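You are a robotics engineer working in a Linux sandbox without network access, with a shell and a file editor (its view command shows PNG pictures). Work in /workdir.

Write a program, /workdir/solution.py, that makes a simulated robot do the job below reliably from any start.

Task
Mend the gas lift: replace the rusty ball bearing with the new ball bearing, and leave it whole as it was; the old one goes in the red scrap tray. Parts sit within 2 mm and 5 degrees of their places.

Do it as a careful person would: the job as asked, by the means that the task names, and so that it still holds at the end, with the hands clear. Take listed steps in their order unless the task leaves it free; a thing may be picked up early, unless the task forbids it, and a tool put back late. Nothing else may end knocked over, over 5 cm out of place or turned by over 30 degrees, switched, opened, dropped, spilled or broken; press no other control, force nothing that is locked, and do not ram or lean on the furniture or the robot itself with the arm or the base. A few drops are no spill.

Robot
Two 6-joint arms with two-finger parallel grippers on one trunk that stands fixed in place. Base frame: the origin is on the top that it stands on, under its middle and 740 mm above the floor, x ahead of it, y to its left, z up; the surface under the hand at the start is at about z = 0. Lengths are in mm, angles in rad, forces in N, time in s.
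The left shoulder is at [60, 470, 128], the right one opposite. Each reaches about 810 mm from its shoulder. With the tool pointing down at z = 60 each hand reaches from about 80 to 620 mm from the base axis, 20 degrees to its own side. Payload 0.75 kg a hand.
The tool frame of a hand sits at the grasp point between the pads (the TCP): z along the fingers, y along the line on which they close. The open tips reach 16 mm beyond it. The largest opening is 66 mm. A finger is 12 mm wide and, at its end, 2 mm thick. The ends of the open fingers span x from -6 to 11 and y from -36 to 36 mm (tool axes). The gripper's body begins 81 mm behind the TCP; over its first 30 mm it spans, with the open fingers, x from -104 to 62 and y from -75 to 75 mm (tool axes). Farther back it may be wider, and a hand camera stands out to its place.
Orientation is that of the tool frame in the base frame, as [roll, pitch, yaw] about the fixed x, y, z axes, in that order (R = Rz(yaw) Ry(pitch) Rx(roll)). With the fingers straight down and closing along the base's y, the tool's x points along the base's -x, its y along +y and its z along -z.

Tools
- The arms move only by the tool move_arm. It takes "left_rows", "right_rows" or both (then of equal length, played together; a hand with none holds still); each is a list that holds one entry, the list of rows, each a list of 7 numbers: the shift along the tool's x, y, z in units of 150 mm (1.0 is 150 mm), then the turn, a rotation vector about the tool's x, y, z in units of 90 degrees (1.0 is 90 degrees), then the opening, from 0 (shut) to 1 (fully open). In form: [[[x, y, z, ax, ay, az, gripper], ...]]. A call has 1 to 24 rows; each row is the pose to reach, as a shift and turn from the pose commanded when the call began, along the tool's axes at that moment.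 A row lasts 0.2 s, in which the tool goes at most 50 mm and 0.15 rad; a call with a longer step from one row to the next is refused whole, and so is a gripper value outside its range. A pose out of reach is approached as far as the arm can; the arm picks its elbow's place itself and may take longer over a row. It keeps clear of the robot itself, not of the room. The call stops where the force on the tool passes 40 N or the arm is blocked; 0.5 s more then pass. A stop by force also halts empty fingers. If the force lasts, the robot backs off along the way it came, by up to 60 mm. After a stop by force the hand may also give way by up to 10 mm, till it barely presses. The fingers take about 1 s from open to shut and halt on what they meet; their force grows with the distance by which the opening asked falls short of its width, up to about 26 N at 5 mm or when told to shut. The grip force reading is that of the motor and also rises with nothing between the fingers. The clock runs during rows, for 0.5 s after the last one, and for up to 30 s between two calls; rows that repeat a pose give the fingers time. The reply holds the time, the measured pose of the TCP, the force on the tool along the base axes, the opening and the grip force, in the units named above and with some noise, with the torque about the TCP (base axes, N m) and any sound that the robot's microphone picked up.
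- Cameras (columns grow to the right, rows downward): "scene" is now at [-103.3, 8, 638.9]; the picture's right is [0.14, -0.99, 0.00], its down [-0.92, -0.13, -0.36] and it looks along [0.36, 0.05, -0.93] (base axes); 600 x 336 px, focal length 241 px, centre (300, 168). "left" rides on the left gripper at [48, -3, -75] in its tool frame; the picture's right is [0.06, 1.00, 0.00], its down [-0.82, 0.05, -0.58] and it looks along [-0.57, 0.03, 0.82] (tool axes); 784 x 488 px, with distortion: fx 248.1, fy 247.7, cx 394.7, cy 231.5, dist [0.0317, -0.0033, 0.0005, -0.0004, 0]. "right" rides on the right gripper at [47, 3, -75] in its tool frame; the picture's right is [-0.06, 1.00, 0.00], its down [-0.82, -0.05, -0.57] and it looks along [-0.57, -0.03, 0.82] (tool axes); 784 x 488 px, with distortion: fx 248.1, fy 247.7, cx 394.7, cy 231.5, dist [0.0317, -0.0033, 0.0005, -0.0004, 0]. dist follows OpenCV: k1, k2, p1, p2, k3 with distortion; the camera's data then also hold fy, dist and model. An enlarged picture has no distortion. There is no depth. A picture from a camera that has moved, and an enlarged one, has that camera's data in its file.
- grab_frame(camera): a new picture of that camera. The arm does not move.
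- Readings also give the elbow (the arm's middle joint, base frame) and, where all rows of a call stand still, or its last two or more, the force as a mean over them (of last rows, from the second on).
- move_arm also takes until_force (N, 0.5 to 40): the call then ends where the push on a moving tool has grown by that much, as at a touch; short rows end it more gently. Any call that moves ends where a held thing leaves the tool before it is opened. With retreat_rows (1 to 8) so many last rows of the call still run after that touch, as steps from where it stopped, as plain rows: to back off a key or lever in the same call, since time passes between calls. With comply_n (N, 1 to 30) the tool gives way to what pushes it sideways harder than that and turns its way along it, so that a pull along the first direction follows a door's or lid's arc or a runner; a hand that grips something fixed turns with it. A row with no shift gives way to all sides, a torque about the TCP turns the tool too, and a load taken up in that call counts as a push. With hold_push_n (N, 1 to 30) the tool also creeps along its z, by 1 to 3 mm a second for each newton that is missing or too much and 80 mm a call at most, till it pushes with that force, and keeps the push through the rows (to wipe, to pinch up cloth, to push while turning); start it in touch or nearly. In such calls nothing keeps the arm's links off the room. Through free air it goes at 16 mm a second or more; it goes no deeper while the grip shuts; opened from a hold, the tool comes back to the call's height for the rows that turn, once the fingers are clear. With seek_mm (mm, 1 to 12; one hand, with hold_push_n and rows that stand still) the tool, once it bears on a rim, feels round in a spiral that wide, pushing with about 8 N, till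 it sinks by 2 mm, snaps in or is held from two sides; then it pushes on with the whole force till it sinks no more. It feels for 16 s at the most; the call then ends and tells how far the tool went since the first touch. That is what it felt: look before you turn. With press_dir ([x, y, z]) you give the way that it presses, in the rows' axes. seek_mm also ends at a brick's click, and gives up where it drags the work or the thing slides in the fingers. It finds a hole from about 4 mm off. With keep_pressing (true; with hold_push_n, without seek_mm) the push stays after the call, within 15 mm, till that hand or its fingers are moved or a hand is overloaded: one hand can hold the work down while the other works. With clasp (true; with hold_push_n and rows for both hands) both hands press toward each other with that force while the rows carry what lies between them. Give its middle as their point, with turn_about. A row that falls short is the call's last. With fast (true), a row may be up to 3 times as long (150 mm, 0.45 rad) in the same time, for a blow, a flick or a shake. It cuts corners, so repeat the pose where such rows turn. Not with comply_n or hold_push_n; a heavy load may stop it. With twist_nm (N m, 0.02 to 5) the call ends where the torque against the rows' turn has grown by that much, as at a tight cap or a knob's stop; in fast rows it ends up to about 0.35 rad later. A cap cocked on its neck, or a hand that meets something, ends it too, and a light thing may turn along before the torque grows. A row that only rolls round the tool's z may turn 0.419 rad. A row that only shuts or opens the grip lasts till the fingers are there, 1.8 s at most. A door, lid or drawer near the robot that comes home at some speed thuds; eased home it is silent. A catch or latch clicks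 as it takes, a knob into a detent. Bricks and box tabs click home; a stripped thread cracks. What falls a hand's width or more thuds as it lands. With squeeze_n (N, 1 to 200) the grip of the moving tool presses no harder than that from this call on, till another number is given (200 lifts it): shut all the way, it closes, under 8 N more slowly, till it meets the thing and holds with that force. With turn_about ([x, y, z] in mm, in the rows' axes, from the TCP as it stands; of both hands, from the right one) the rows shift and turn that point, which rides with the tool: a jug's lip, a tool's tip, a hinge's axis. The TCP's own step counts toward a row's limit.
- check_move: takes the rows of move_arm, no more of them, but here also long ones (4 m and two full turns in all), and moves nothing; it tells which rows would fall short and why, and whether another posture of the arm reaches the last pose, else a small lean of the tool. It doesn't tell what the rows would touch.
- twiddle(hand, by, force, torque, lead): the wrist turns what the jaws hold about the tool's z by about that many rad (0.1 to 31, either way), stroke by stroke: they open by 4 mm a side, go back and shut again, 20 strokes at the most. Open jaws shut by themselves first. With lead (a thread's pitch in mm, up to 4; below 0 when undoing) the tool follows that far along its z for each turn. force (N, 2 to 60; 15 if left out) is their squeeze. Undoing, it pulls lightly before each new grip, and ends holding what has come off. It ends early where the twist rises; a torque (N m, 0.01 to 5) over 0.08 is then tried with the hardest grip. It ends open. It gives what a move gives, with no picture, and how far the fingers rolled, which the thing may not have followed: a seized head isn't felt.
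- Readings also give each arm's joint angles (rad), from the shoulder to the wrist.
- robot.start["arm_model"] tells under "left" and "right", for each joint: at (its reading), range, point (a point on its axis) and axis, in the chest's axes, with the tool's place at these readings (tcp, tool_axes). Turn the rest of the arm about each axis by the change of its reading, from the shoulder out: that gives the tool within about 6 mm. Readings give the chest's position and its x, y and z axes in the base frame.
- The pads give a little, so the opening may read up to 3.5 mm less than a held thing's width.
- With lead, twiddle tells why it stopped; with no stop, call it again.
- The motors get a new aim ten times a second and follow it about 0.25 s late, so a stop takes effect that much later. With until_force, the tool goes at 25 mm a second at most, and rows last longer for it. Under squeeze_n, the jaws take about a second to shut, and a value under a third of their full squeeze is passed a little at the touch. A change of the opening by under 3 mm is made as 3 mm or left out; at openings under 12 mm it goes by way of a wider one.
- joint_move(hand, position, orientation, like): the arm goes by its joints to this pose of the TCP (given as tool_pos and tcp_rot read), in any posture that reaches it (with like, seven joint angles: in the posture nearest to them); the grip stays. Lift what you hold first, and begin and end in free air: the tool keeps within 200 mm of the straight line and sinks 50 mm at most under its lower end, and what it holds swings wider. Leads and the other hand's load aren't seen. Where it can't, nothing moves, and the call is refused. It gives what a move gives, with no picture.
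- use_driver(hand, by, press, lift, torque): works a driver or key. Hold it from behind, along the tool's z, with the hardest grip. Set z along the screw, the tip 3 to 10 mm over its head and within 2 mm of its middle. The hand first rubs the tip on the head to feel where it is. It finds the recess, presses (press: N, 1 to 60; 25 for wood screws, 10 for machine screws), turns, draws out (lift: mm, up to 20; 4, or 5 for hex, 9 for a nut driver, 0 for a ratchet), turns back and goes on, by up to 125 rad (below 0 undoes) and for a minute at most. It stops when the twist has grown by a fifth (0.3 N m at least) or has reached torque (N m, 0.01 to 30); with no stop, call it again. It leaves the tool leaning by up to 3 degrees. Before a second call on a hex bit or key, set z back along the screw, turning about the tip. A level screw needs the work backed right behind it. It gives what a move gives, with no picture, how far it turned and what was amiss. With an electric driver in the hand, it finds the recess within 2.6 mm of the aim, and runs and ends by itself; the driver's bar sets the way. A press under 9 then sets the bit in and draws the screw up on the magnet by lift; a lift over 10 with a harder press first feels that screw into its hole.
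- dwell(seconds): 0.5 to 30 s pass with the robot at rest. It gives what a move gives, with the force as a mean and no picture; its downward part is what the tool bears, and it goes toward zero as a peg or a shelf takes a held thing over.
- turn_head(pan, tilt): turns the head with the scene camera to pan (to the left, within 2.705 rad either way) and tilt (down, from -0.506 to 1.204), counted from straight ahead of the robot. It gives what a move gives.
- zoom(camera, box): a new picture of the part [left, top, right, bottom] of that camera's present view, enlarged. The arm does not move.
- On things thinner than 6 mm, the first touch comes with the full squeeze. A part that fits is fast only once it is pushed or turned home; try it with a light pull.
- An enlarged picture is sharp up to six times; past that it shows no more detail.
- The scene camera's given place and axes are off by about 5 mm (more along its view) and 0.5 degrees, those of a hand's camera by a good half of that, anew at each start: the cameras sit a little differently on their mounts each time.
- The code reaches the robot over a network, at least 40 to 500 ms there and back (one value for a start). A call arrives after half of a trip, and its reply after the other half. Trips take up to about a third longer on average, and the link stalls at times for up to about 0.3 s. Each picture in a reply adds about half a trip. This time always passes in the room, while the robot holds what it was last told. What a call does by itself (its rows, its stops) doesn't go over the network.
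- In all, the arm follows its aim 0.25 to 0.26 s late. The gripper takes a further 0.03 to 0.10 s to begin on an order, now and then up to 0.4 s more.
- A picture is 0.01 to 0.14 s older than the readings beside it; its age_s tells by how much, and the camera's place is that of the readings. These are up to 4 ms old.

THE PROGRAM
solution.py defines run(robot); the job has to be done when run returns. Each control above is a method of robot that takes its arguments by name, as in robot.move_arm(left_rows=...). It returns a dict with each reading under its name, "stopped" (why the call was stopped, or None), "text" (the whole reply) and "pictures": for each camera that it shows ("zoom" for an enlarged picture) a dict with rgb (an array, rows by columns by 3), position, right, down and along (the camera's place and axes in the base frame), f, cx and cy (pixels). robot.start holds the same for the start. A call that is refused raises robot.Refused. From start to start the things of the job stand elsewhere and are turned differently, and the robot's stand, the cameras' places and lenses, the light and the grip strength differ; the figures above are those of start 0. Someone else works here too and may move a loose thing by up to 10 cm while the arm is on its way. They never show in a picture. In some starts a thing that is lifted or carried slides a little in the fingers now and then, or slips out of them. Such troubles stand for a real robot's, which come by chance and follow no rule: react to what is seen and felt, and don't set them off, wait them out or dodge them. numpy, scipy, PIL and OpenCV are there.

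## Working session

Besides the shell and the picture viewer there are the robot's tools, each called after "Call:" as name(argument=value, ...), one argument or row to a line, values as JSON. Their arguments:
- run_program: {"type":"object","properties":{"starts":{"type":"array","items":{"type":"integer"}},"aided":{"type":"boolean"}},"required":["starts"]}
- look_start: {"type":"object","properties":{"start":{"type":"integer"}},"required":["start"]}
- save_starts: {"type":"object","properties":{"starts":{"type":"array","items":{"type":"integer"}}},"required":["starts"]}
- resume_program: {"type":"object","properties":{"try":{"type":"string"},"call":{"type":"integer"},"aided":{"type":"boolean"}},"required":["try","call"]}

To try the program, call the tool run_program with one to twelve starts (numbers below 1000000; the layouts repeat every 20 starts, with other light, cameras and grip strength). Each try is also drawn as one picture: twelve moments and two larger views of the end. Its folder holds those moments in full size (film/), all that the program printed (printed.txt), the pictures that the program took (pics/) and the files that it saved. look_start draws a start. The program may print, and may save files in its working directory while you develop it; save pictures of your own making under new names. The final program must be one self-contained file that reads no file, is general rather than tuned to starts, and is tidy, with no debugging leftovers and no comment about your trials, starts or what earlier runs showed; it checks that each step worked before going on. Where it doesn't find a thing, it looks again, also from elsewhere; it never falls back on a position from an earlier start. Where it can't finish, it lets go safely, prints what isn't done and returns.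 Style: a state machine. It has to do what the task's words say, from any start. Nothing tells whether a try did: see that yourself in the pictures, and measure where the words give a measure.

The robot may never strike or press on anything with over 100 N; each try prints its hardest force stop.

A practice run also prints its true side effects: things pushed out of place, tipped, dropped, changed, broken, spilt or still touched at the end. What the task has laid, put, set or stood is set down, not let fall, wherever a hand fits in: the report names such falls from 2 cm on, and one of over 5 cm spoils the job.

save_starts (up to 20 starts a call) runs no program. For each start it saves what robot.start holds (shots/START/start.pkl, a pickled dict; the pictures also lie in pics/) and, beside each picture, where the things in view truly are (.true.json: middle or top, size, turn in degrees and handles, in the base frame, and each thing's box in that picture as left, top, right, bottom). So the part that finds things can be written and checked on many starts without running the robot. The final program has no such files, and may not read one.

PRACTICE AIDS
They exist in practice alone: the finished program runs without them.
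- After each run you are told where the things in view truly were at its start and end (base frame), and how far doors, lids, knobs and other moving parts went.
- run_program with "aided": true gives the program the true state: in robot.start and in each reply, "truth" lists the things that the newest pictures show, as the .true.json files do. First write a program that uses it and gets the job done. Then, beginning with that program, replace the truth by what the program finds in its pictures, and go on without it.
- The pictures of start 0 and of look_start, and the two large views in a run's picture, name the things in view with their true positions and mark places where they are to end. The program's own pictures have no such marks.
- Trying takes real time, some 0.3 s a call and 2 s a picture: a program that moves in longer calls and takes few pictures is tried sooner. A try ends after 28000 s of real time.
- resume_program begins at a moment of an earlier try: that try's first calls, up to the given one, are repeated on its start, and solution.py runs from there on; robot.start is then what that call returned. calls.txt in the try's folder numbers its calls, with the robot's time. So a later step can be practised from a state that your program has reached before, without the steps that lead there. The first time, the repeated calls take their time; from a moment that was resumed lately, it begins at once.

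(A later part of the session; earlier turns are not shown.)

View /workdir/m.png

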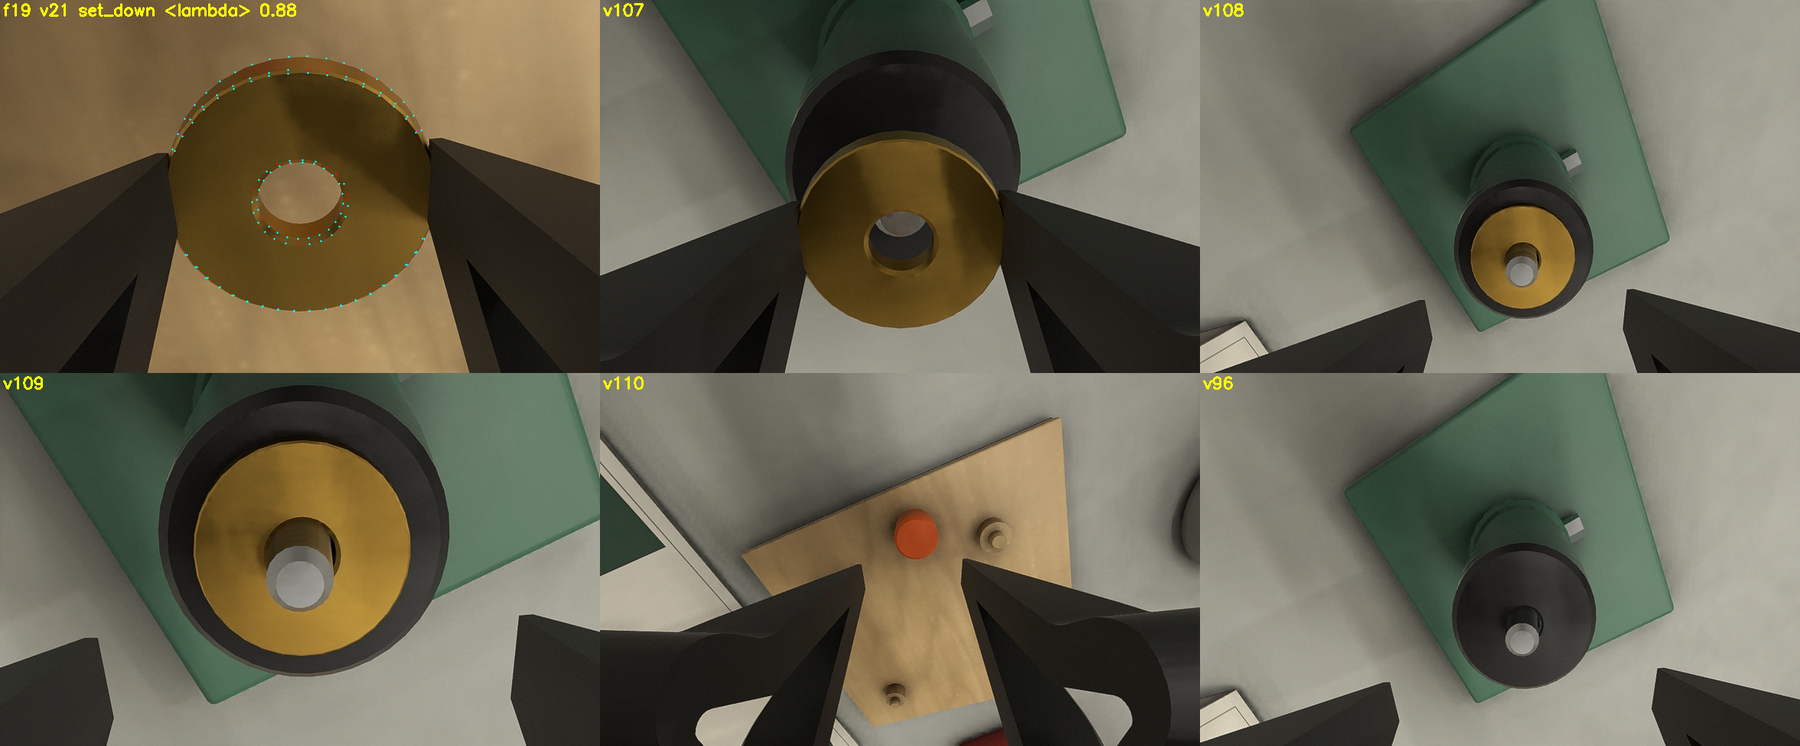

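```bash
cd /workdir && ls && wc -l src/* dev/* && cat build.sh && cat src/a_geometry.py src/b_vision.py
```

```text
build.sh
dev
m.png
m1.png
m2.png
m3.png
pics
runs
shots
solution.py
src
start0
   91 src/a_geometry.py
  197 src/b_vision.py
  155 src/c_things.py
  244 src/d_hand.py
   74 src/e_head.py
  275 src/f_job.py
   30 dev/base0.py
   66 dev/bundle.py
  111 dev/core0.py
   71 dev/debug.py
   34 dev/err0.py
   23 dev/fing.py
   52 dev/fing2.py
   22 dev/fric.py
    3 dev/lg.sh
    8 dev/lib.py
   14 dev/mont.py
   23 dev/pnp0.py
   26 dev/prof.py
   47 dev/prof2.py
   26 dev/show.py
   24 dev/sum.py
    5 dev/t.py
 1621 total
#!/bin/bash
cd /workdir; cat src/*.py > solution.py
[ "$1" = clean ] || cat dev/debug.py >> solution.py
python3 -c "import ast;ast.parse(open('solution.py').read())"
"""Mend the gas lift: take it apart, exchange the ball bearing and put it together again.

The head camera finds the stand, the board and the tray. The hand cameras then fit the
known outlines of these fixtures and of the round parts, which shows where things lie
in the frame of the arm's own, slightly wrong, readings. A state machine moves one part
at a time and checks every grasp and every placing. Lengths are in mm, angles in rad.
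"""
from dataclasses import dataclass
from enum import Enum, auto
from itertools import product

import cv2
import numpy as np
from scipy.ndimage import gaussian_filter1d
from scipy.spatial.transform import Rotation


# ---------------------------------------------------------------- geometry

UP = np.array([0.0, 0.0, 1.0])


def norm(vector):
    return np.linalg.norm(vector, axis=-1)


def unit(vector):
    return vector / np.linalg.norm(vector, axis=-1, keepdims=True)


def turn(vector):
    """The rotation matrix of a rotation vector."""
    return Rotation.from_rotvec(vector).as_matrix()


def turn_of(matrix):
    """The rotation vector of a rotation matrix."""
    return Rotation.from_matrix(matrix).as_rotvec()


def swing(a, b):
    """The shortest rotation that takes direction a to direction b."""
    axis = np.cross(a, b)
    return turn(axis * np.arctan2(norm(axis), a @ b) / max(norm(axis), 1e-9))


class Pose:
    """A rigid transform; calling it maps points."""

    def __init__(self, R=np.eye(3), p=(0, 0, 0)):
        self.R = np.array(R, float)
        self.p = np.array(p, float)

    def __mul__(self, other):
        return Pose(self.R @ other.R, self(other.p))

    def __call__(self, points):
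        return np.asarray(points, float) @ self.R.T + self.p

    @property
    def axis(self):
        return self.R[:, 2]

    def inverse(self):
        return Pose(self.R.T, -self.R.T @ self.p)

    def shifted(self, shift):
        return Pose(self.R, self.p + shift)

    def way_to(self, other):
        """The shift and the turn, about its own origin, that take this pose to another."""
        return np.r_[other.p - self.p, turn_of(other.R @ self.R.T)]

    def moved(self, way):
        return Pose(turn(way[3:]) @ self.R, self.p + way[:3])

    def towards(self, other, share):
        return self.moved(share * self.way_to(other))


def hoop(radius, z, count=16):
    angles = np.arange(count) * 2 * np.pi / count
    return np.c_[radius * np.cos(angles), radius * np.sin(angles), np.full(count, z)]


def lattice(spans, step):
    """The points of a grid that reaches so far from the origin along each axis."""
    ticks = [np.arange(-round(span / step), round(span / step) + 1) * step for span in spans]
    return np.stack(np.meshgrid(*ticks), -1).reshape(-1, 3)


# ---------------------------------------------------------------- pictures and outlines

# A tone weighs the logarithms of red, green and blue; it is higher inside an outline.
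GREEN = np.array([-1.0, 1.2, -0.2])
WOOD = np.array([1.0, 0.0, -1.0])
RED = np.array([1.0, -1.0, 0.0])
DARK = -np.ones(3) / 3
ANY = np.zeros(3)


class View:
    """An undistorted picture with the pose of its camera."""

    def __init__(self, picture, pose=None, white=0.0):
        self.log = np.log(picture["rgb"].astype(np.float32) + 10) - white
        self.focal = picture["f"]
        self.centre = np.array([picture["cx"], picture["cy"]]) - 0.5
        self.pose = pose or camera_pose(picture)
        self.size = np.array(self.log.shape[1::-1])
        self.hidden = np.zeros(self.log.shape[:2], np.float32)

    def project(self, points):
        local = (np.asarray(points, float) - self.pose.p) @ self.pose.R
        return local[..., :2] / np.maximum(local[..., 2:], 1) * self.focal + self.centre

    def hide(self, points, margin=4):
        """Mark what lies behind the hull of these points as not visible."""
        hull = cv2.convexHull(np.clip(self.project(points), -2e4, 2e4).astype(np.int32))
        cv2.fillConvexPoly(self.hidden, hull, 1)
        cv2.polylines(self.hidden, [hull], True, 1, 2 * margin)

    def sample(self, pixels, image=None):
        """Log colours at these pixels, and whether each is hidden or off the picture."""
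        x, y = pixels[..., 0].astype(np.float32), pixels[..., 1].astype(np.float32)
        image = self.log if image is None else image
        return (cv2.remap(image, x, y, cv2.INTER_LINEAR, borderMode=cv2.BORDER_REPLICATE),
                cv2.remap(self.hidden, x, y, cv2.INTER_LINEAR, borderValue=1) > 0)

    def plan(self, pose, half, step):
        """The picture laid flat on the xy plane of a pose: colours, hidden, coordinates."""
        ticks = np.arange(-round(half / step), round(half / step) + 1) * step
        grid = np.stack(np.meshgrid(ticks, ticks, [0.0]), -1)[:, :, 0]
        pixels_per_step = step * self.focal / norm(pose.p - self.pose.p)
        smooth = cv2.GaussianBlur(self.log, (0, 0), max(0.4 * pixels_per_step, 0.3))
        return *self.sample(self.project(pose(grid)), smooth), grid

    def box_round(self, points, least):
        """A zoom box that holds these points and is at least so many pixels high."""
        pixels = np.clip(self.project(points), 0, self.size)
        low, high = pixels.min(0), pixels.max(0)
        half = self.size / 2 * min(max(*((high - low) / self.size), least / self.size[1]), 1)
        middle = np.clip((low + high) / 2, half, self.size - half)
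        return [int(round(value)) for value in (*(middle - half), *(middle + half))]


def camera_pose(picture):
    axes = np.array([picture["right"], picture["down"], picture["along"]]).T
    return Pose(Rotation.from_matrix(axes).as_matrix(), picture["position"])


# An outline is an array with a row for each of its points: the place, the tangent, the
# direction to the inside, the tone and the slack (by how many mm the point may be off).

def outline(points, tangents, inwards, tone, slack):
    columns = [np.broadcast_to(c, points.shape) for c in (points, tangents, inwards, tone)]
    return np.c_[(*columns, np.full(len(points), slack))]


def segment(a, b, inward, tone, count, slack=0.0):
    a, b = np.array(a, float), np.array(b, float)
    points = a + (b - a) * np.linspace(0.06, 0.94, count)[:, None]
    return outline(points, unit(b - a), inward, tone, slack)


def circle(radius, z, slack=0.0, count=48):
    outwards = hoop(1, 0, count)
    return outline(hoop(radius, z, count), np.cross(UP, outwards), -outwards, ANY, slack)


def flanks(radius, low, high, eye, count, slack=0.0):
    """The two sides of an upright cylinder as they show from the eye."""
    spread = np.arccos(radius / max(norm(eye[:2]), 1.15 * radius))
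    sides = []
    for angle in np.arctan2(eye[1], eye[0]) + np.array([-spread, spread]):
        outward = np.array([np.cos(angle), np.sin(angle), 0])
        sides.append(segment(radius * outward + low * UP, radius * outward + high * UP,
                             -outward, ANY, count, slack))
    return np.vstack(sides)


def slab(half, low, high, eye, tone):
    """A flat box: the lower edge of the sides that face the eye, the upper of the others."""
    sides = []
    for outward in hoop(1, 0, 4):
        along = np.cross(UP, outward)
        out, length = abs(outward[:2]) @ half, abs(along[:2]) @ half
        middle = out * outward + UP * (low if eye @ outward > out else high)
        sides.append(segment(middle - length * along, middle + length * along,
                             -outward, tone, 30))
    return np.vstack(sides)


def unhidden(edges, eye, cylinders):
    """Drop the points that upright cylinders (radius, low, high) hide from the eye."""
    points, keep = edges[:, :3], np.ones(len(edges), bool)
    rays = eye - points
    nearest = -(points[:, :2] * rays[:, :2]).sum(1) / (rays[:, :2] ** 2).sum(1)
    for radius, low, high in cylinders:
        enter, leave = np.clip((np.array([[low], [high]]) - points[:, 2]) / rays[:, 2], 0, 1)
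        passing = points[:, :2] + np.clip(nearest, enter, leave)[:, None] * rays[:, :2]
        margin = np.where(points[:, 2] > low - 0.01, -0.05, 0.8)
        keep &= (leave - enter < 1e-3) | (norm(passing) > radius + margin)
    return edges[keep]


def measure(view, edges, pose, reach):
    """Look for the picture's edge within reach (mm) across each point of an outline."""
    points = pose(edges[:, :3])
    pixels = view.project(points)
    tangent = unit(view.project(points + 0.1 * edges[:, 3:6] @ pose.R.T) - pixels)
    inward = view.project(points + 0.1 * edges[:, 6:9] @ pose.R.T) - pixels
    normal = tangent[:, ::-1] * [1, -1]
    normal *= np.where((inward * normal).sum(1) < 0, -1, 1)[:, None]
    local = (points - view.pose.p) @ view.pose.R
    scale = view.focal / np.maximum(local[:, 2], 1)
    span = np.maximum(reach * scale, 2.5)

    ticks, tick = np.linspace(-1.5, 1.5, 49, retstep=True)
    lines = pixels[:, None] + (span[:, None] * ticks)[..., None] * normal[:, None]
    samples = [view.sample(lines + side * tangent[:, None]) for side in (-1.5, 0, 1.5)]
    blur = max(1.5, 1 / (np.median(span) * tick))
    slope = gaussian_filter1d(np.mean([colours for colours, _ in samples], 0), blur,
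                              axis=1, order=1, mode="nearest") * 2.5 * blur
    hidden = gaussian_filter1d(samples[1][1].astype(float), blur, axis=1) > 0.02
    tone = edges[:, None, 9:12]
    step = np.where(tone.any(2), (slope * tone).sum(2), 0.6 * norm(slope))
    peak = (step >= np.roll(step, 1, 1)) & (step > np.roll(step, -1, 1))
    score = np.where(peak & ~hidden & (abs(ticks) <= 1), step * (1 - ticks ** 2 / 2), 0)
    rows, best = np.arange(len(points)), np.clip(score.argmax(1), 1, 47)
    before, at, after = (step[rows, best + k] for k in (-1, 0, 1))
    between = np.clip((before - after) / np.minimum(2 * (before + after) - 4 * at, -1e-9),
                      -0.5, 0.5)

    gradient = np.c_[normal, -(normal * local[:, :2]).sum(1) / np.maximum(local[:, 2], 1)]
    gradient = gradient * scale[:, None] @ view.pose.R.T
    visible = ~hidden[:, 24] & (local[:, 2] > 5)
    return {"shift": (ticks[best] + between * tick) * span, "span": span, "visible": visible,
            "trust": np.where(visible & (score[rows, best] > 0.06),
                              np.minimum(score[rows, best] / 0.15, 1), 0),
            "noise": np.hypot(0.7, edges[:, 12] * scale),
            "jacobian": np.c_[np.cross(points - pose.p, gradient), gradient]}


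def fit(views, shape, pose, spread, reaches):
    """Move a pose till shape(eye) lies on the edges in the views.

    spread tells how far the pose may turn about and shift along each axis. Returns the
    pose and the share of the outline's visible points that found their edge.
    """
    prior, moved = np.diag(1 / np.square(spread)), np.zeros(6)
    for reach in reaches:
        found = [measure(view, shape(pose.inverse()(view.pose.p)), pose, reach)
                 for view in views]
        m = {key: np.concatenate([one[key] for one in found]) for key in found[0]}
        jacobian, change = m["jacobian"], np.zeros(6)
        for strictness in (0.6, 0.4, 0.25, 0.15, 0.1, 0.1):
            tolerance = np.maximum(strictness * m["span"], 1.5 * m["noise"])
            miss = (m["shift"] - jacobian @ change) / tolerance
            weighted = jacobian.T * (m["trust"] / (2 * m["noise"] * (1 + miss ** 2)) ** 2)
            change = np.linalg.solve(weighted @ jacobian + prior,
                                     weighted @ m["shift"] - prior @ moved)
        moved += change
        pose = Pose(turn(change[:3]) @ pose.R, pose.p + change[3:])
    met = (m["trust"] > 0) & (abs(m["shift"] - jacobian @ change) < 2.5 * m["noise"])
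    return pose, met.sum() / max(m["visible"].sum(), 30)


def chroma(log):
    """Red and blue against green, which shade does not change."""
    return np.stack([log[..., 0] - log[..., 1], log[..., 2] - log[..., 1]], -1)


def match(view, shape, pose, shifts, blur):
    """How well a shape lies on the picture's edges at each of these shifts of its pose."""
    edges = shape(pose.inverse()(view.pose.p))
    points = pose(edges[:, :3])
    tangent = unit(view.project(points + 0.1 * edges[:, 3:6] @ pose.R.T) - view.project(points))
    across = np.c_[tangent[:, 1] ** 2 - tangent[:, 0] ** 2, -2 * tangent.prod(1)]
    sigma = float(max(blur * view.focal / norm(pose.p - view.pose.p), 0.7))
    smooth = cv2.GaussianBlur(view.log, (0, 0), sigma) * sigma / 3.2
    dx, dy = cv2.Sobel(smooth, cv2.CV_32F, 1, 0), cv2.Sobel(smooth, cv2.CV_32F, 0, 1)
    doubled = np.dstack([(dx ** 2 - dy ** 2).mean(2), 2 * (dx * dy).mean(2)])
    doubled /= (dx ** 2 + dy ** 2).mean(2, keepdims=True) + 0.06 ** 2
    found, hidden = view.sample(view.project(points + shifts[:, None]), doubled)
    return ((found * across).sum(2) * ~hidden).sum(1) / np.maximum((~hidden).sum(1), len(points) / 2)
```

```bash
cd /workdir && cat src/c_things.py src/d_hand.py
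```

```text
# ---------------------------------------------------------------- the things of the job

ROD_RADIUS, ROD_TOP, ROD_BEVEL = 5.0, 158.0, 1.5
BOARD_TOP, PEG_SEAT, PEG_TOP, PEG_RADIUS = 12.0, 22.0, 28.0, 10.0
PEGS = np.array([[-50, 50, 0], [50, 50, 0], [50, -50, 0], [-50, -50, 0]])
TRAY_FLOOR = 4.0


@dataclass(eq=False)
class Fixture:
    """A box-shaped thing against which places are measured."""
    name: str
    half: tuple
    floor: float          # the height at which a thing lies on it
    edge_heights: tuple   # the heights of the edges on its near and on its far side
    tone: np.ndarray
    pose: Pose = None

    def corners(self, margin=0.0):
        signs = np.array([[1, 1], [1, -1], [-1, -1], [-1, 1]])
        return np.c_[signs * np.add(self.half, margin), np.full(4, self.edge_heights[1])]

    def shape(self, eye):
        return slab(self.half, *self.edge_heights, eye, self.tone)

    def distance(self, points):
        """How far points lie outside it, seen from above; negative inside."""
        beyond = abs(self.pose.inverse()(points)[..., :2]) - self.half
        return norm(np.maximum(beyond, 0)) + np.minimum(beyond.max(-1), 0)

    def site(self, point):
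        """The site on it below a point."""
        foot = np.r_[self.pose.inverse()(point)[:2], self.floor]
        return Site(self, foot, self.floor, self.floor)


@dataclass
class Site:
    """A place for a part, in a fixture's frame."""
    fixture: Fixture
    foot: np.ndarray   # the middle of the part's underside
    floor: float       # the fingertips stay above this height
    tip: float         # the top of the rod or peg through the part, else the foot's height

    @property
    def place(self):
        return self.fixture.pose(self.foot)

    @property
    def on_rod(self):
        return self.tip == ROD_TOP


@dataclass(eq=False)
class Part:
    """A round part. Its frame sits in the middle of its top, with z upwards."""
    name: str
    radius: float
    height: float
    bevel: float       # of its outer edge
    bore: float        # the radius of its hole
    seat: float        # the height of its foot on the rod
    depth: float       # how far below its top the fingertips take it
    colour: tuple      # the chroma of its top face under white light
    balls: float = 0   # how far a bearing's balls stand out of its cage
    site: Site = None

    def hull(self, margin=0.0):
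        radius = self.radius + margin
        return np.vstack([hoop(radius, margin), hoop(radius, -self.height - margin)])

    def face(self):
        """Points on its top face, clear of a bearing's balls."""
        radii = self.bore + 0.7, self.radius - self.bevel - 0.7
        return np.vstack([hoop(radius, -self.balls) for radius in radii])

    def body(self):
        """The radius of its side, and the heights between which that lies."""
        return self.radius, self.balls + self.bevel / 2 - self.height, -self.balls - self.bevel

    def shape(self, eye, rod=0.0):
        """Its edges as they show from the eye, with a rod standing so far out of it."""
        _, low, high = self.body()
        edges = [circle(self.radius, high), circle(self.radius, low)]
        if self.bevel:
            edges.append(circle(self.radius - self.bevel, 0))
        if self.height > 15:
            edges.append(flanks(self.radius, low, high, eye, 12))
        edges = [unhidden(np.vstack(edges), eye, [self.body()])]
        if self.bore:
            mouth = 0.6 if self.bevel else 0
            edges.append(circle(self.bore, -self.balls - mouth, count=24))
            edges.append(circle(self.bore + mouth, -self.balls, count=24))
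        edges = np.vstack(edges)
        return unhidden(edges, eye, [(ROD_RADIUS, low, rod)]) if rod > 0 else edges


class Kit:
    """The fixtures and the parts, with what is known of their places."""

    def __init__(self):
        self.table = Fixture("table", (0, 0), 0, (0, 0), ANY, Pose())
        self.stand = Fixture("stand", (70, 70), 14, (0, 13.7), GREEN)
        self.board = Fixture("board", (90, 90), BOARD_TOP, (BOARD_TOP, BOARD_TOP), WOOD)
        self.tray = Fixture("scrap tray", (75, 60), TRAY_FLOOR, (0, 35), RED)
        self.cap = Part("retaining cap", 11.05, 18, 1.5, 0, 147, 13, (0.8, -0.55))
        self.brass = Part("brass washer", 17, 5, 0.3, 5.45, 141, 5, (0.24, -0.7))
        self.column = Part("column", 23.85, 105.5, 1.8, 5.6, 35.3, 24, (0, 0.03))
        self.bright = Part("bright washer", 13.5, 5, 0.3, 5.45, 132, 6.5, (0, 0.03))
        self.rusty = Part("rusty bearing", 12.5, 9, 0, 6, 123, 9, (0.4, -0.22), 1.25)
        self.new = Part("new bearing", 12.5, 9, 0, 6, 123, 9, (-0.45, 0.45), 1.25)
        self.dark = Part("dark washer", 11.5, 5, 0.3, 5.45, 118, 0, (-0.1, 0.05))
        self.parts = [self.dark, self.rusty, self.new, self.bright, self.column, self.brass,
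                      self.cap]
        for part in self.parts:
            if part is not self.new:
                part.site = self.rod_site(part)

    def rod_site(self, part):
        floor = part.seat if part in (self.brass, self.cap) else 0
        return Site(self.stand, part.seat * UP, floor, ROD_TOP)

    def peg_site(self, peg):
        return Site(self.board, peg + PEG_SEAT * UP, BOARD_TOP, PEG_TOP)

    def stack(self):
        """The parts on the rod, from below."""
        return [part for part in self.parts if part.site and part.site.on_rod]

    def stand_shape(self, eye):
        """The stand with the rim of its uppermost part and what shows of the rod."""
        stack = self.stack()
        top = stack[-1]
        face = top.seat + top.height
        edges = [self.stand.shape(eye), circle(top.radius, face + top.body()[2], slack=0.5)]
        if top is self.cap:
            edges.append(circle(top.radius - top.bevel, face))
        else:
            edges.append(circle(ROD_RADIUS, ROD_TOP - ROD_BEVEL, count=24))
            edges.append(circle(ROD_RADIUS - ROD_BEVEL, ROD_TOP, count=16))
            edges.append(flanks(ROD_RADIUS, face, ROD_TOP - ROD_BEVEL, eye, 8))
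        cylinders = [(part.radius, part.seat, part.seat + part.height + part.body()[2])
                     for part in stack]
        cylinders += [(ROD_RADIUS, 96, ROD_TOP - ROD_BEVEL), (14, 0, 96)]
        return unhidden(np.vstack(edges), eye, cylinders)

    def obstacles(self):
        """The places and heights of the tall things on the table."""
        tall = [(self.stand.pose.p, self.cap.seat + self.cap.height)]
        site = self.column.site
        if site and not site.on_rod:
            tall.append((site.place, site.foot[2] + self.column.height))
        return tall


# ---------------------------------------------------------------- the hands

FULL_OPENING = 66.0
TIP_Z, TIP_X = 15.4, (-0.9, 9.2)   # the fingertip's edge in the tool frame
PAD_X = 3.0                        # the middle of a pad
WRIST, ARM_REACH = 200.0, 572.0    # tool to wrist, and shoulder to wrist with some to spare
TRUNK = 140.0                      # the distance that the tool keeps from the base axis
STICTION = np.radians([0.25, 0.42, 0.38, 0.12, 0.12, 0.28])   # how far friction holds a joint back
SCATTER = np.radians([0.13, 0.13, 0.13, 0.13, 0.13, 0.2])     # how exactly it comes to rest


class Trouble(Exception):
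    """A step did not work."""


class Dropped(Trouble):
    """The part has left the fingers."""


def finger(side, opening):
    """Corners of a finger in the tool frame: five along its outline, then its root."""
    corners = np.array([[11.8, 9.2, 0.4], [TIP_X[1], 1.6, TIP_Z], [TIP_X[1], 0, TIP_Z],
                        [TIP_X[0], 0, TIP_Z], [-10, 2.5, -9.6],
                        [-19, 5, -35], [19, 30, -35], [19, 0, -35]])
    corners[:, 1] = side * (corners[:, 1] + opening / 2)
    return corners


def finger_shape(opening):
    edges = []
    for side in (-1, 1):
        corners = finger(side, opening)
        for k in (0, 2, 3):
            inward = corners[5:].mean(0) - corners[k] if k != 2 else [0, side, 0]
            edges.append(segment(corners[k], corners[k + 1], inward, DARK, 10))
    return np.vstack(edges)


class Hand:
    """One arm with its gripper and camera.

    The arm's readings are a little wrong. Its poses here have the position that it reads,
    and the orientation that it reads turned by a lean, which the camera measures.
    """

    def __init__(self, robot, name):
        self.robot, self.name = robot, name
        self.model = robot.start["arm_model"][name]
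        self.shoulder = np.add(robot.start["chest position"], self.model["point"][1])
        self.lean = Pose()
        self.offsets = {None: np.zeros(3)}   # from the head camera's places to these, by fixture
        self.read(robot.start)
        self.aim = self.pose                 # the pose last commanded
        self.sag = np.zeros(6)               # how far each joint trails, friction aside
        self.grip = FULL_OPENING             # the opening last commanded
        self.lens = View(robot.start["pictures"][name])
        self.mount = self.pose.inverse() * self.lens.pose
        self.mount_error = np.zeros(3)
        self.white = np.zeros(3, np.float32)
        self.held, self.hold = None, None    # the part in the fingers, and its pose in the tool

    def read(self, reply):
        rotation = Rotation.from_euler("xyz", reply[self.name + "_tcp_rot"]).as_matrix()
        self.pose = Pose(rotation, reply[self.name + "_tool_pos"]) * self.lean
        self.angles = np.array(reply[self.name + "_joint angles"])
        self.opening = reply[self.name + "_opening"]

    # ---- seeing

    def look(self, points, least=82):
        """An enlarged picture of these points; self.pose becomes the pose it was taken at."""
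        self.lens.pose = self.pose * self.mount.shifted(self.mount_error)
        reply = self.robot.zoom(camera=self.name, box=self.lens.box_round(points, least))
        picture = reply["pictures"]["zoom"]
        self.pose = camera_pose(picture) * self.mount.inverse() * self.lean
        return View(picture, self.pose * self.mount.shifted(self.mount_error), self.white)

    def mask(self, view, held=True):
        """Hide what the fingers, and the part in them, cover."""
        view.hidden[:] = 0
        for side in (-1, 1):
            view.hide(self.pose(finger(side, self.opening)))
        if held and self.held:
            view.hide((self.pose * self.hold)(self.held.hull()), 6)
        return view

    def calibrate(self):
        """Find the camera's true place from the fingertips, and its colour cast."""
        tips = np.vstack([finger(side, self.opening + 10)[:5] for side in (-1, 1)])
        view = self.look(self.pose(tips))
        seen, share = fit([view], lambda eye: finger_shape(self.opening), self.pose,
                          [1e-4] * 3 + [5] * 3, [10, 7, 4, 2, 1])
        if share < 0.7:
            return False
        self.mount_error -= self.pose.inverse()(seen.p)
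        background = view.log[self.mask(view).hidden == 0]
        self.white += np.median(background - background[:, 1:2], 0)
        return True

    def sees(self, fixture):
        """Where a fixture lies in this hand's frame."""
        return fixture.pose.shifted(self.offsets.get(fixture, self.offsets[None]))

    def align(self, fixture, seen, views):
        """Correct the lean and the offset so that a fixture lies where it was seen."""
        change = Pose(turn(turn_of(fixture.pose.R @ seen.R.T) @ self.pose.R))
        correction = self.pose * change * self.pose.inverse()
        self.lean, self.aim, self.pose = self.lean * change, self.aim * change, self.pose * change
        self.offsets[None] = self.offsets[fixture] = correction(seen.p) - fixture.pose.p
        for view in views:
            view.pose = correction * view.pose

    # ---- reach

    def facing(self, point, tilt=0.0):
        """The tool pointing down, with its camera looking away from the shoulder."""
        away = point - self.shoulder
        return (turn(UP * np.arctan2(away[1], away[0])) @ turn([0, -tilt, 0])
                @ np.diag([-1.0, 1.0, -1.0]))

    def tilt_for(self, point):
        """How far the fingers must point outwards for the arm to reach a point."""
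        for tilt in np.radians(np.arange(0, 45, 3)):
            if norm(point - WRIST * self.facing(point, tilt)[:, 2] - self.shoulder) < ARM_REACH:
                break
        return tilt

    def jacobian(self):
        """The tool's shift and turn for a small turn of each joint."""
        chain, axes, pivots = Pose(), [], []
        for axis, pivot, angle in zip(np.array(self.model["axis"]), self.model["point"],
                                      self.angles - self.model["at"]):
            if axis.any():
                axes.append(chain.R @ axis)
                pivots.append(chain(pivot))
                chain = chain * Pose(turn(angle * axis), pivot - turn(angle * axis) @ pivot)
        return np.c_[np.cross(axes, chain(self.model["tcp"]) - pivots), axes].T

    # ---- moving

    def play(self, poses, pace=30.0, **options):
        """Command the tool through these poses, at pace mm a row; True unless it stopped."""
        path, last = [], self.aim
        for pose in poses:
            way = last.way_to(pose)
            count = int(np.ceil(max(norm(way[:3]) / pace, norm(way[3:]) / 0.12, 1e-3)))
            path += [last.towards(pose, k / count) for k in range(1, count + 1)]
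            last = pose
        return all(self.send(path[first:first + 24], options) for first in range(0, len(path), 24))

    def send(self, path, options):
        steps = [self.lean * self.aim.inverse() * pose * self.lean.inverse() for pose in path]
        rows = [np.r_[step.p / 150, turn_of(step.R) / (np.pi / 2), self.grip / FULL_OPENING].tolist()
                for step in steps]
        before = self.angles
        reply = self.robot.move_arm(**{self.name + "_rows": [rows]}, **options)
        self.read(reply)
        jacobian = self.jacobian()
        if reply["stopped"]:
            self.aim = self.pose
            if "line" in reply["stopped"]:
                nearest = min(path, key=lambda pose: norm(pose.p - self.pose.p))
                self.aim = Pose(nearest.R, [*nearest.p[:2], self.pose.p[2] + 2])
        else:
            self.aim = path[-1]
            lag = np.linalg.lstsq(jacobian, self.pose.way_to(self.aim), rcond=1e-6)[0]
            turned = (self.angles - before)[np.any(self.model["axis"], 1)]
            slid = self.sag + 0.7 * (lag - STICTION * np.sign(turned) - self.sag)
            self.sag = np.clip(np.where(abs(turned) > SCATTER, slid, self.sag),
                               lag - STICTION - SCATTER, lag + STICTION + SCATTER)
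        if self.held and self.opening < 2 * self.held.radius - 6:
            raise Dropped(f"the {self.held.name} slipped out of the fingers")
        return not reply["stopped"]

    def set_opening(self, opening):
        self.grip = min(opening, FULL_OPENING)
        for _ in range(3):
            before = self.opening
            self.play([self.aim])
            if abs(self.opening - self.grip) < 2 or (self.grip == 0 and self.opening < before - 2):
                return

    def travel(self, goal, obstacles):
        """Go to a pose through free air, rising over the tall things on the way."""
        hang = TIP_Z
        if self.held:
            hang = max(hang, self.hold(self.held.hull())[:, 2].max())
        count = int(norm((goal.p - self.pose.p)[:2]) / 25) + 1
        route = [self.aim.towards(goal, k / count) for k in range(count + 1)]
        ends = [min(norm(pose.p[:2]), TRUNK) for pose in (self.aim, goal)]
        for k, pose in enumerate(route):
            berth = min(TRUNK, ends[0] + 20 * k, ends[1] + 20 * (count - k))
            pose.p[:2] *= max(1, berth / norm(pose.p[:2]))
            heights = [top - max(norm((pose.p - place)[:2]) - 80, 0) for place, top in obstacles]
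            pose.p[2] = max(pose.p[2], max(35, *heights) + hang + 22)
        if not self.play(route + [goal], pace=35):
            raise Trouble(f"the {self.name} arm was stopped on its way")
        if norm(goal.p - self.pose.p) > 30:
            self.aim = self.pose
            raise Trouble(f"the {self.name} arm fell short")

    def commands(self, goal, point):
        """Two commands for a straight move: one takes up the joints' friction, one arrives.

        A joint that moves comes to rest a little at random, so only those joints move that
        bring the given point of the tool nearer. None if no joint does.
        """
        jacobian = self.jacobian()
        lever = np.eye(6)
        lever[:3, 3:] = np.cross(self.pose.R @ point, np.eye(3))
        weigh = np.diag([1, 1, 0.6, 65, 65, 20]) @ lever
        way = self.pose.way_to(goal)
        options = []
        for chosen in product((0, 1), repeat=6):
            effect = weigh @ jacobian * chosen
            turns = np.linalg.lstsq(effect, weigh @ way, rcond=1e-6)[0] * chosen
            cost = norm(weigh @ way - effect @ turns) ** 2 + ((effect * SCATTER) ** 2).sum()
            options.append((cost, turns))
        turns = min(options, key=lambda option: option[0])[1]
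        if not turns.any():
            return None
        friction = STICTION * np.sign(turns)
        return (self.pose.moved(jacobian @ (self.sag + 0.7 * friction)),
                goal.moved(jacobian @ (self.sag + friction + turns) - way))

    def steer(self, goal, point=np.zeros(3), tolerance=0.6, tries=8, pace=15):
        """Bring the tool to a pose near by; returns how far the given point of it is off."""
        for attempt in range(tries + 1):
            miss = goal(point) - self.pose(point)
            tilt = norm(self.pose.way_to(goal)[3:5])
            there = max(norm(miss[:2]), 0.7 * abs(miss[2]), 50 * tilt) < tolerance
            commands = None if there or attempt == tries else self.commands(goal, point)
            if commands is None:
                return miss
            if not self.play(commands, pace):
                raise Trouble(f"the {self.name} hand met something")

    def press(self, goal, point, force):
        """Move down towards a pose till the tool meets this force; True if it did."""
        ready, end = self.commands(goal, point)
        self.play([ready])
        return not self.play([end], pace=4, until_force=force)
```

```bash
cd /workdir && cat src/e_head.py src/f_job.py
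```

```text
# ---------------------------------------------------------------- the head camera

TABLE = Pose(p=(150, 0, 0))   # the middle of the area in front of the robot
HEAD_POSES = [(0.0, 1.15), (-0.45, 1.1), (0.45, 1.1)]


class Head:
    """Finds things on the table, to within about a centimetre."""

    def __init__(self, robot):
        self.robot = robot
        self.view = None
        self.white = None

    def overview(self, attempt=0):
        pan, tilt = HEAD_POSES[attempt % len(HEAD_POSES)]
        self.robot.turn_head(pan=pan, tilt=tilt)
        self.view = View(self.robot.grab_frame(camera="scene")["pictures"]["scene"])
        log, hidden, _ = self.view.plan(TABLE, 330, 6)
        lit = log[~hidden & (log[..., 1] > np.median(log[..., 1]) - 0.3)]
        self.white = np.median(lit, 0)

    def close_up(self, points):
        box = self.view.box_round(points, self.view.size[1] / 6)
        return View(self.robot.zoom(camera="scene", box=box)["pictures"]["zoom"])

    def find_fixture(self, fixture):
        """Set a fixture's pose from the patch of its colour and size; False if there is none."""
        step = 2.5
        plane = TABLE.shifted(np.mean(fixture.edge_heights) * UP)
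        log, hidden, grid = self.view.plan(plane, 480, step)
        red, blue = np.moveaxis(chroma(log - self.white), -1, 0)
        if fixture.tone is GREEN:
            patch = (red < -0.2) & (blue < 0.03)
        elif fixture.tone is WOOD:
            patch = (red > 0.08) & (red < 0.45) & (blue < -0.22)
        else:
            patch = (red > 0.6) & (blue > -0.35)
        patch &= ~hidden & (abs(grid[..., 0]) < 300)
        patch = cv2.morphologyEx(patch.astype(np.uint8), cv2.MORPH_OPEN, np.ones((3, 3)))
        guesses = []
        for contour in cv2.findContours(patch, cv2.RETR_EXTERNAL, cv2.CHAIN_APPROX_SIMPLE)[0]:
            middle, sides, angle = cv2.minAreaRect(contour)
            angle = np.radians(angle + (90 if sides[0] < sides[1] else 0))
            misfit = norm(np.sort(sides)[::-1] * step / 2 / fixture.half - 1)
            place = TABLE(grid[0, 0] + np.r_[middle, 0] * step)
            guesses.append((misfit, Pose(turn(angle * UP), place)))
        for misfit, pose in sorted(guesses, key=lambda guess: guess[0])[:2]:
            if misfit < 0.35:
                view = self.close_up(pose(fixture.corners(25)))
                pose, share = fit([view], fixture.shape, pose, [1e-4, 1e-4, 0.2, 20, 20, 6],
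                                  [20, 12, 6, 3, 2])
                if share > 0.45:
                    fixture.pose = nearest_alike(Pose(pose.R, [*pose.p[:2], 0]), fixture)
                    return True
        return False

    def bare(self, points, radius):
        """Whether the table shows bare round each of these points."""
        log, hidden = self.view.sample(self.view.project(
            points[:, None] + np.vstack([hoop(r * radius, 0) for r in (0.2, 0.6, 1)])))
        log = log - self.white
        plain = (norm(chroma(log)) < 0.15) & (log[..., 1] > -0.6) & (log[..., 1] < 0.3)
        return (plain & ~hidden).all(1)


def nearest_alike(pose, fixture):
    """Of the turns in which a fixture looks the same, the one nearest to its known one."""
    period = np.pi / 2 if fixture.half[0] == fixture.half[1] else np.pi
    known = fixture.pose.R if fixture.pose else np.eye(3)
    turns = np.round(turn_of(pose.R @ known.T)[2] / period)
    return Pose(turn(-turns * period * UP) @ pose.R, pose.p)


# ---------------------------------------------------------------- the job

HOVER = 45.0   # the gap under the hand, or under what it holds, for the first look


class State(Enum):
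    SURVEY = auto()
    NEXT = auto()
    APPROACH = auto()
    GRASP = auto()
    LIFT = auto()
    CARRY = auto()
    SET_DOWN = auto()
    CHECK = auto()
    FINISH = auto()
    END = auto()


class Job:
    def __init__(self, robot):
        self.robot = robot
        self.kit = kit = Kit()
        self.head = Head(robot)
        self.left, self.right = Hand(robot, "left"), Hand(robot, "right")
        self.moves = [(kit.cap, "board"), (kit.brass, "board"), (kit.column, "table"),
                      (kit.bright, "board"), (kit.rusty, "board"), (kit.rusty, "tray"),
                      (kit.new, "rod"), (kit.bright, "rod"), (kit.column, "rod"),
                      (kit.brass, "rod"), (kit.cap, "rod")]
        self.hand = self.right
        self.part = self.target = self.seen = None
        self.tilt = 0.0

    def run(self):
        state = State.SURVEY
        while state is not State.END:
            try:
                state = getattr(self, state.name.lower())()
            except Dropped as trouble:
                print("DROP", trouble, state, self.hand.pose.p, self.robot.n)
                self.hand.held = None
                self.robot.dwell(seconds=2)
                if state is not State.LIFT:
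                    raise
                self.part.site = self.source
                self.hand.set_opening(66)
                self.hand.steer(self.hand.pose.shifted(50 * UP), tries=1)
                state = State.APPROACH

    # ---- states

    def survey(self):
        kit = self.kit
        for hand in (self.left, self.right):
            if not hand.calibrate():
                raise Trouble("no fingertips")
        self.head.overview()
        for fixture in (kit.stand, kit.board, kit.tray):
            if not self.head.find_fixture(fixture):
                raise Trouble("no " + fixture.name)
        kit.new.site = kit.peg_site(PEGS[0])
        return State.NEXT

    def next(self):
        if not self.moves:
            return State.FINISH
        self.part, goal = self.moves[0]
        hand = self.left if goal == "tray" else self.right
        if hand is not self.hand:
            self.rest(self.hand)
            self.hand = hand
        self.target = self.choose_site(goal)
        self.tilt = max(hand.tilt_for(self.hover_point(site))
                        for site in (self.part.site, self.target))
        return State.APPROACH

    def approach(self):
        hand, part, site = self.hand, self.part, self.part.site
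        hand.grip = min(2 * part.radius + (8 if part is self.kit.brass else 14), FULL_OPENING)
        self.seen = self.expected(site)
        hand.travel(self.grasp_pose(HOVER), self.kit.obstacles())
        self.seen = self.find_part(site, self.sight(site), self.expected(site))
        return State.GRASP

    def grasp(self):
        hand, part, site = self.hand, self.part, self.part.site
        hand.steer(self.grasp_pose(8), tolerance=1.5)
        view = hand.mask(hand.look(self.seen(part.hull(5))))
        self.seen = self.find_part(site, view, self.seen, 3)
        hand.steer(self.grasp_pose(3 - self.depth()), tolerance=0.8)
        hand.steer(self.grasp_pose(), tolerance=0.8, tries=2)
        hand.set_opening(0)
        if abs(hand.opening - 2 * part.radius) > 3.5:
            raise Trouble("missed")
        hold = hand.pose.inverse() * self.seen
        print("   grasp", hold.p)
        hand.held, hand.hold = part, hold.shifted([0, -hold.p[1], 0])
        return State.LIFT

    def lift(self):
        hand, part = self.hand, self.part
        site = self.source = part.site
        self.measure_hold(rod=site.tip - site.foot[2] - part.height)
        part.site = None
        start = hand.pose
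        if site.on_rod and part is self.kit.column:
            for height in (60, 85, 100):
                hand.steer(self.placing_pose(site, height), self.middle(), tolerance=0.8, tries=2)
            self.sight(site)
            self.measure_hold()
            for height in (100, 112, 124, 136, 150, 170):
                print("   miss", hand.steer(self.placing_pose(site, height), self.foot(), tries=3))
        else:
            rise = site.tip - site.foot[2] + 12
            for height in np.linspace(0, rise, int(rise / 15) + 2)[1:]:
                hand.steer(start.shifted(height * UP), tolerance=1.5, tries=2)
        return State.CARRY

    def carry(self):
        site = self.target
        self.hand.travel(self.placing_pose(site, site.tip + HOVER), self.kit.obstacles())
        return State.SET_DOWN

    def set_down(self):
        hand, part, site = self.hand, self.part, self.target
        self.measure_hold()
        self.sight(site)
        if site.on_rod:
            hand.steer(self.placing_pose(site, site.tip + 5), self.foot(), tolerance=1.0)
            self.measure_hold()
            self.sight(site)
            print("   miss", hand.steer(self.placing_pose(site, site.tip + 3), self.foot()))
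            if part is self.kit.column:
                for height in (142, 120, 100, 80, 62):
                    print("   miss", hand.steer(self.placing_pose(site, height), self.middle(), tries=3))
        else:
            hand.steer(self.placing_pose(site, site.tip + 10), self.foot(), tolerance=2)
        cap = part is self.kit.cap and site.on_rod
        hand.press(self.placing_pose(site, site.foot[2] - (20 if cap else 10)), self.foot(), 28 if cap else 6)
        print("   short by", part.name, hand.pose(self.foot()) - hand.sees(site.fixture)(site.foot))
        hand.held = None
        hand.set_opening(2 * part.radius + 12)
        part.site = site
        return State.CHECK

    def check(self):
        hand, part, site = self.hand, self.part, self.target
        hand.steer(hand.pose.shifted((part.depth + 30) * UP), tries=1)
        seen = self.find_part(site, self.sight(site), self.expected(site))
        if not site.on_rod:
            part.site = site.fixture.site(seen.p - hand.sees(site.fixture).p + site.fixture.pose.p)
        self.moves.pop(0)
        return State.NEXT

    def finish(self):
        self.rest(self.hand)
        return State.END

    # ---- places and poses

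    def choose_site(self, goal):
        kit, part = self.kit, self.part
        if goal == "rod":
            return kit.rod_site(part)
        if goal == "tray":
            return kit.tray.site(kit.tray.pose.p)
        if goal == "table":
            fixture, points = kit.table, kit.stand.pose.p + lattice((250, 250, 0), 10)
            reach = norm((points - self.right.shoulder)[:, :2])
            free = ((reach > 210) & (reach < 430) & (kit.stand.distance(points) > 70)
                    & (kit.board.distance(points) > 110) & (norm(points) > 150)
                    & self.head.bare(points, 40))
            cost = norm(points - kit.stand.pose.p)
        else:
            fixture, points = kit.board, kit.board.pose(lattice((65, 65, 0), 5))
            things = [(peg, PEG_RADIUS) for peg in kit.board.pose(PEGS)]
            things += [(other.site.place, other.radius) for other in kit.parts if other.site]
            things += [(place, 90) for place, _ in kit.obstacles()] + [(np.zeros(3), 95)]
            free = np.all([norm((points - place)[:, :2]) > part.radius + radius + 18
                           for place, radius in things], 0)
            hands = (self.left, self.right) if part is kit.rusty else (self.right,)
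            cost = np.max([norm(points - hand.shoulder) for hand in hands], 0)
        return fixture.site(points[free][cost[free].argmin()])

    def hover_point(self, site):
        return site.place + (site.tip - site.foot[2] + self.part.height + HOVER) * UP

    def expected(self, site):
        """The pose of the part on a site, in the hand's frame."""
        return self.hand.sees(site.fixture) * Pose(p=site.foot + self.part.height * UP)

    def depth(self):
        """How far below the part's top the middle of the fingertips goes."""
        part, site = self.part, self.part.site
        room = site.foot[2] + part.height - site.floor - 0.8 - 5 * np.sin(self.tilt)
        return min(part.depth, room)

    def grasp_pose(self, gap=None):
        """The tool's pose for taking the part, or with its fingertips a gap above it."""
        R, depth = self.hand.facing(self.seen.p, self.tilt), self.depth()
        pose = Pose(R, self.seen(-depth / 2 * UP) - R @ [PAD_X, 0, TIP_Z - depth / 2])
        return pose if gap is None else pose.shifted((depth + gap) * UP)

    def foot(self):
        """The middle of the held part's underside, in the tool frame."""
        return self.hand.hold(-self.part.height * UP)

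    def middle(self):
        return self.hand.hold(-self.part.height / 2 * UP)

    def placing_pose(self, site, height):
        """The tool's pose that holds the part upright over a site, its foot at a height."""
        hand = self.hand
        goal = hand.sees(site.fixture)([*site.foot[:2], height])
        R = hand.facing(goal, self.tilt)
        R = swing(R @ hand.hold.axis, UP) @ R
        return Pose(R, goal - R @ self.foot())

    def rest(self, hand):
        point = np.array([hand.shoulder[0] + 240, hand.shoulder[1], 310])
        hand.grip = FULL_OPENING
        hand.travel(Pose(hand.facing(point), point), self.kit.obstacles())

    # ---- looking

    def sight(self, site):
        """Measure where a site's fixture lies, and return a close picture of the site."""
        hand, kit, fixture = self.hand, self.kit, site.fixture
        if fixture is not kit.table:
            pose = hand.sees(fixture)
            wide = hand.mask(hand.look(pose(fixture.corners(25))))
            known = fixture in hand.offsets
            spread = [0.02, 0.02, 0.04, 10, 10, 5] if known else [0.07] * 3 + [20] * 3
            pose, share = fit([wide], fixture.shape, pose, spread, [30, 20, 10, 4, 2])
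            if share < 0.5:
                raise Trouble(f"the {fixture.name} is not where it was")
            hand.align(fixture, pose, [wide])
        if site.on_rod:
            detail = np.vstack([hoop(kit.stack()[-1].radius + 6, z) for z in (120, ROD_TOP + 8)])
        else:
            detail = site.foot + self.part.height * UP + self.part.hull(18)
        close = hand.mask(hand.look(hand.sees(fixture)(detail)))
        if site.on_rod:
            pose, share = fit([wide, close], kit.stand_shape, hand.sees(fixture),
                              [0.006] * 3 + [2] * 3, [2, 1.2, 0.8, 0.5])
            hand.align(fixture, pose, [close])
        return close

    def find_part(self, site, view, pose, span=15):
        part = self.part
        rod = site.tip - site.foot[2] - part.height
        shape = lambda eye: part.shape(eye, rod)
        shifts = lattice([1.5 if site.on_rod else span] * 2 + [0], 0.5)
        scores = match(view, shape, pose, shifts, 0.3)
        pose = pose.shifted(shifts[scores.argmax()])
        pose, share = fit([view], shape, pose, [1e-4] * 3 + [1, 1, 3 if site.fixture is self.kit.table else 0.5], [1, 0.6, 0.3])
        note(view, part, pose, scores.max(), share)
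        return pose

    def measure_hold(self, rod=0.0):
        """Measure how the part lies in the fingers."""
        hand, part = self.hand, self.part
        view = hand.mask(hand.look((hand.pose * hand.hold)(part.hull(5))), held=False)
        view.pose = hand.pose.inverse() * view.pose
        shape = lambda eye: part.shape(eye, rod)
        shifts = lattice((3, 1, 4), 0.5)
        scores = match(view, shape, hand.hold, shifts, 0.3)
        pose = hand.hold.shifted(shifts[(scores - 0.01 * norm(shifts)).argmax()])
        pose, share = fit([view], shape, pose, [0.02, 0.04, 1e-4, 1, 1, 1], [1, 0.6, 0.3])
        print("   hold", pose.p, np.degrees(pose.axis), "change", pose.p - hand.hold.p, np.degrees(pose.axis - hand.hold.axis))
        note(view, part, pose, scores.max(), share)
        hand.hold = pose


def run(robot):
    Job(robot).run()
```

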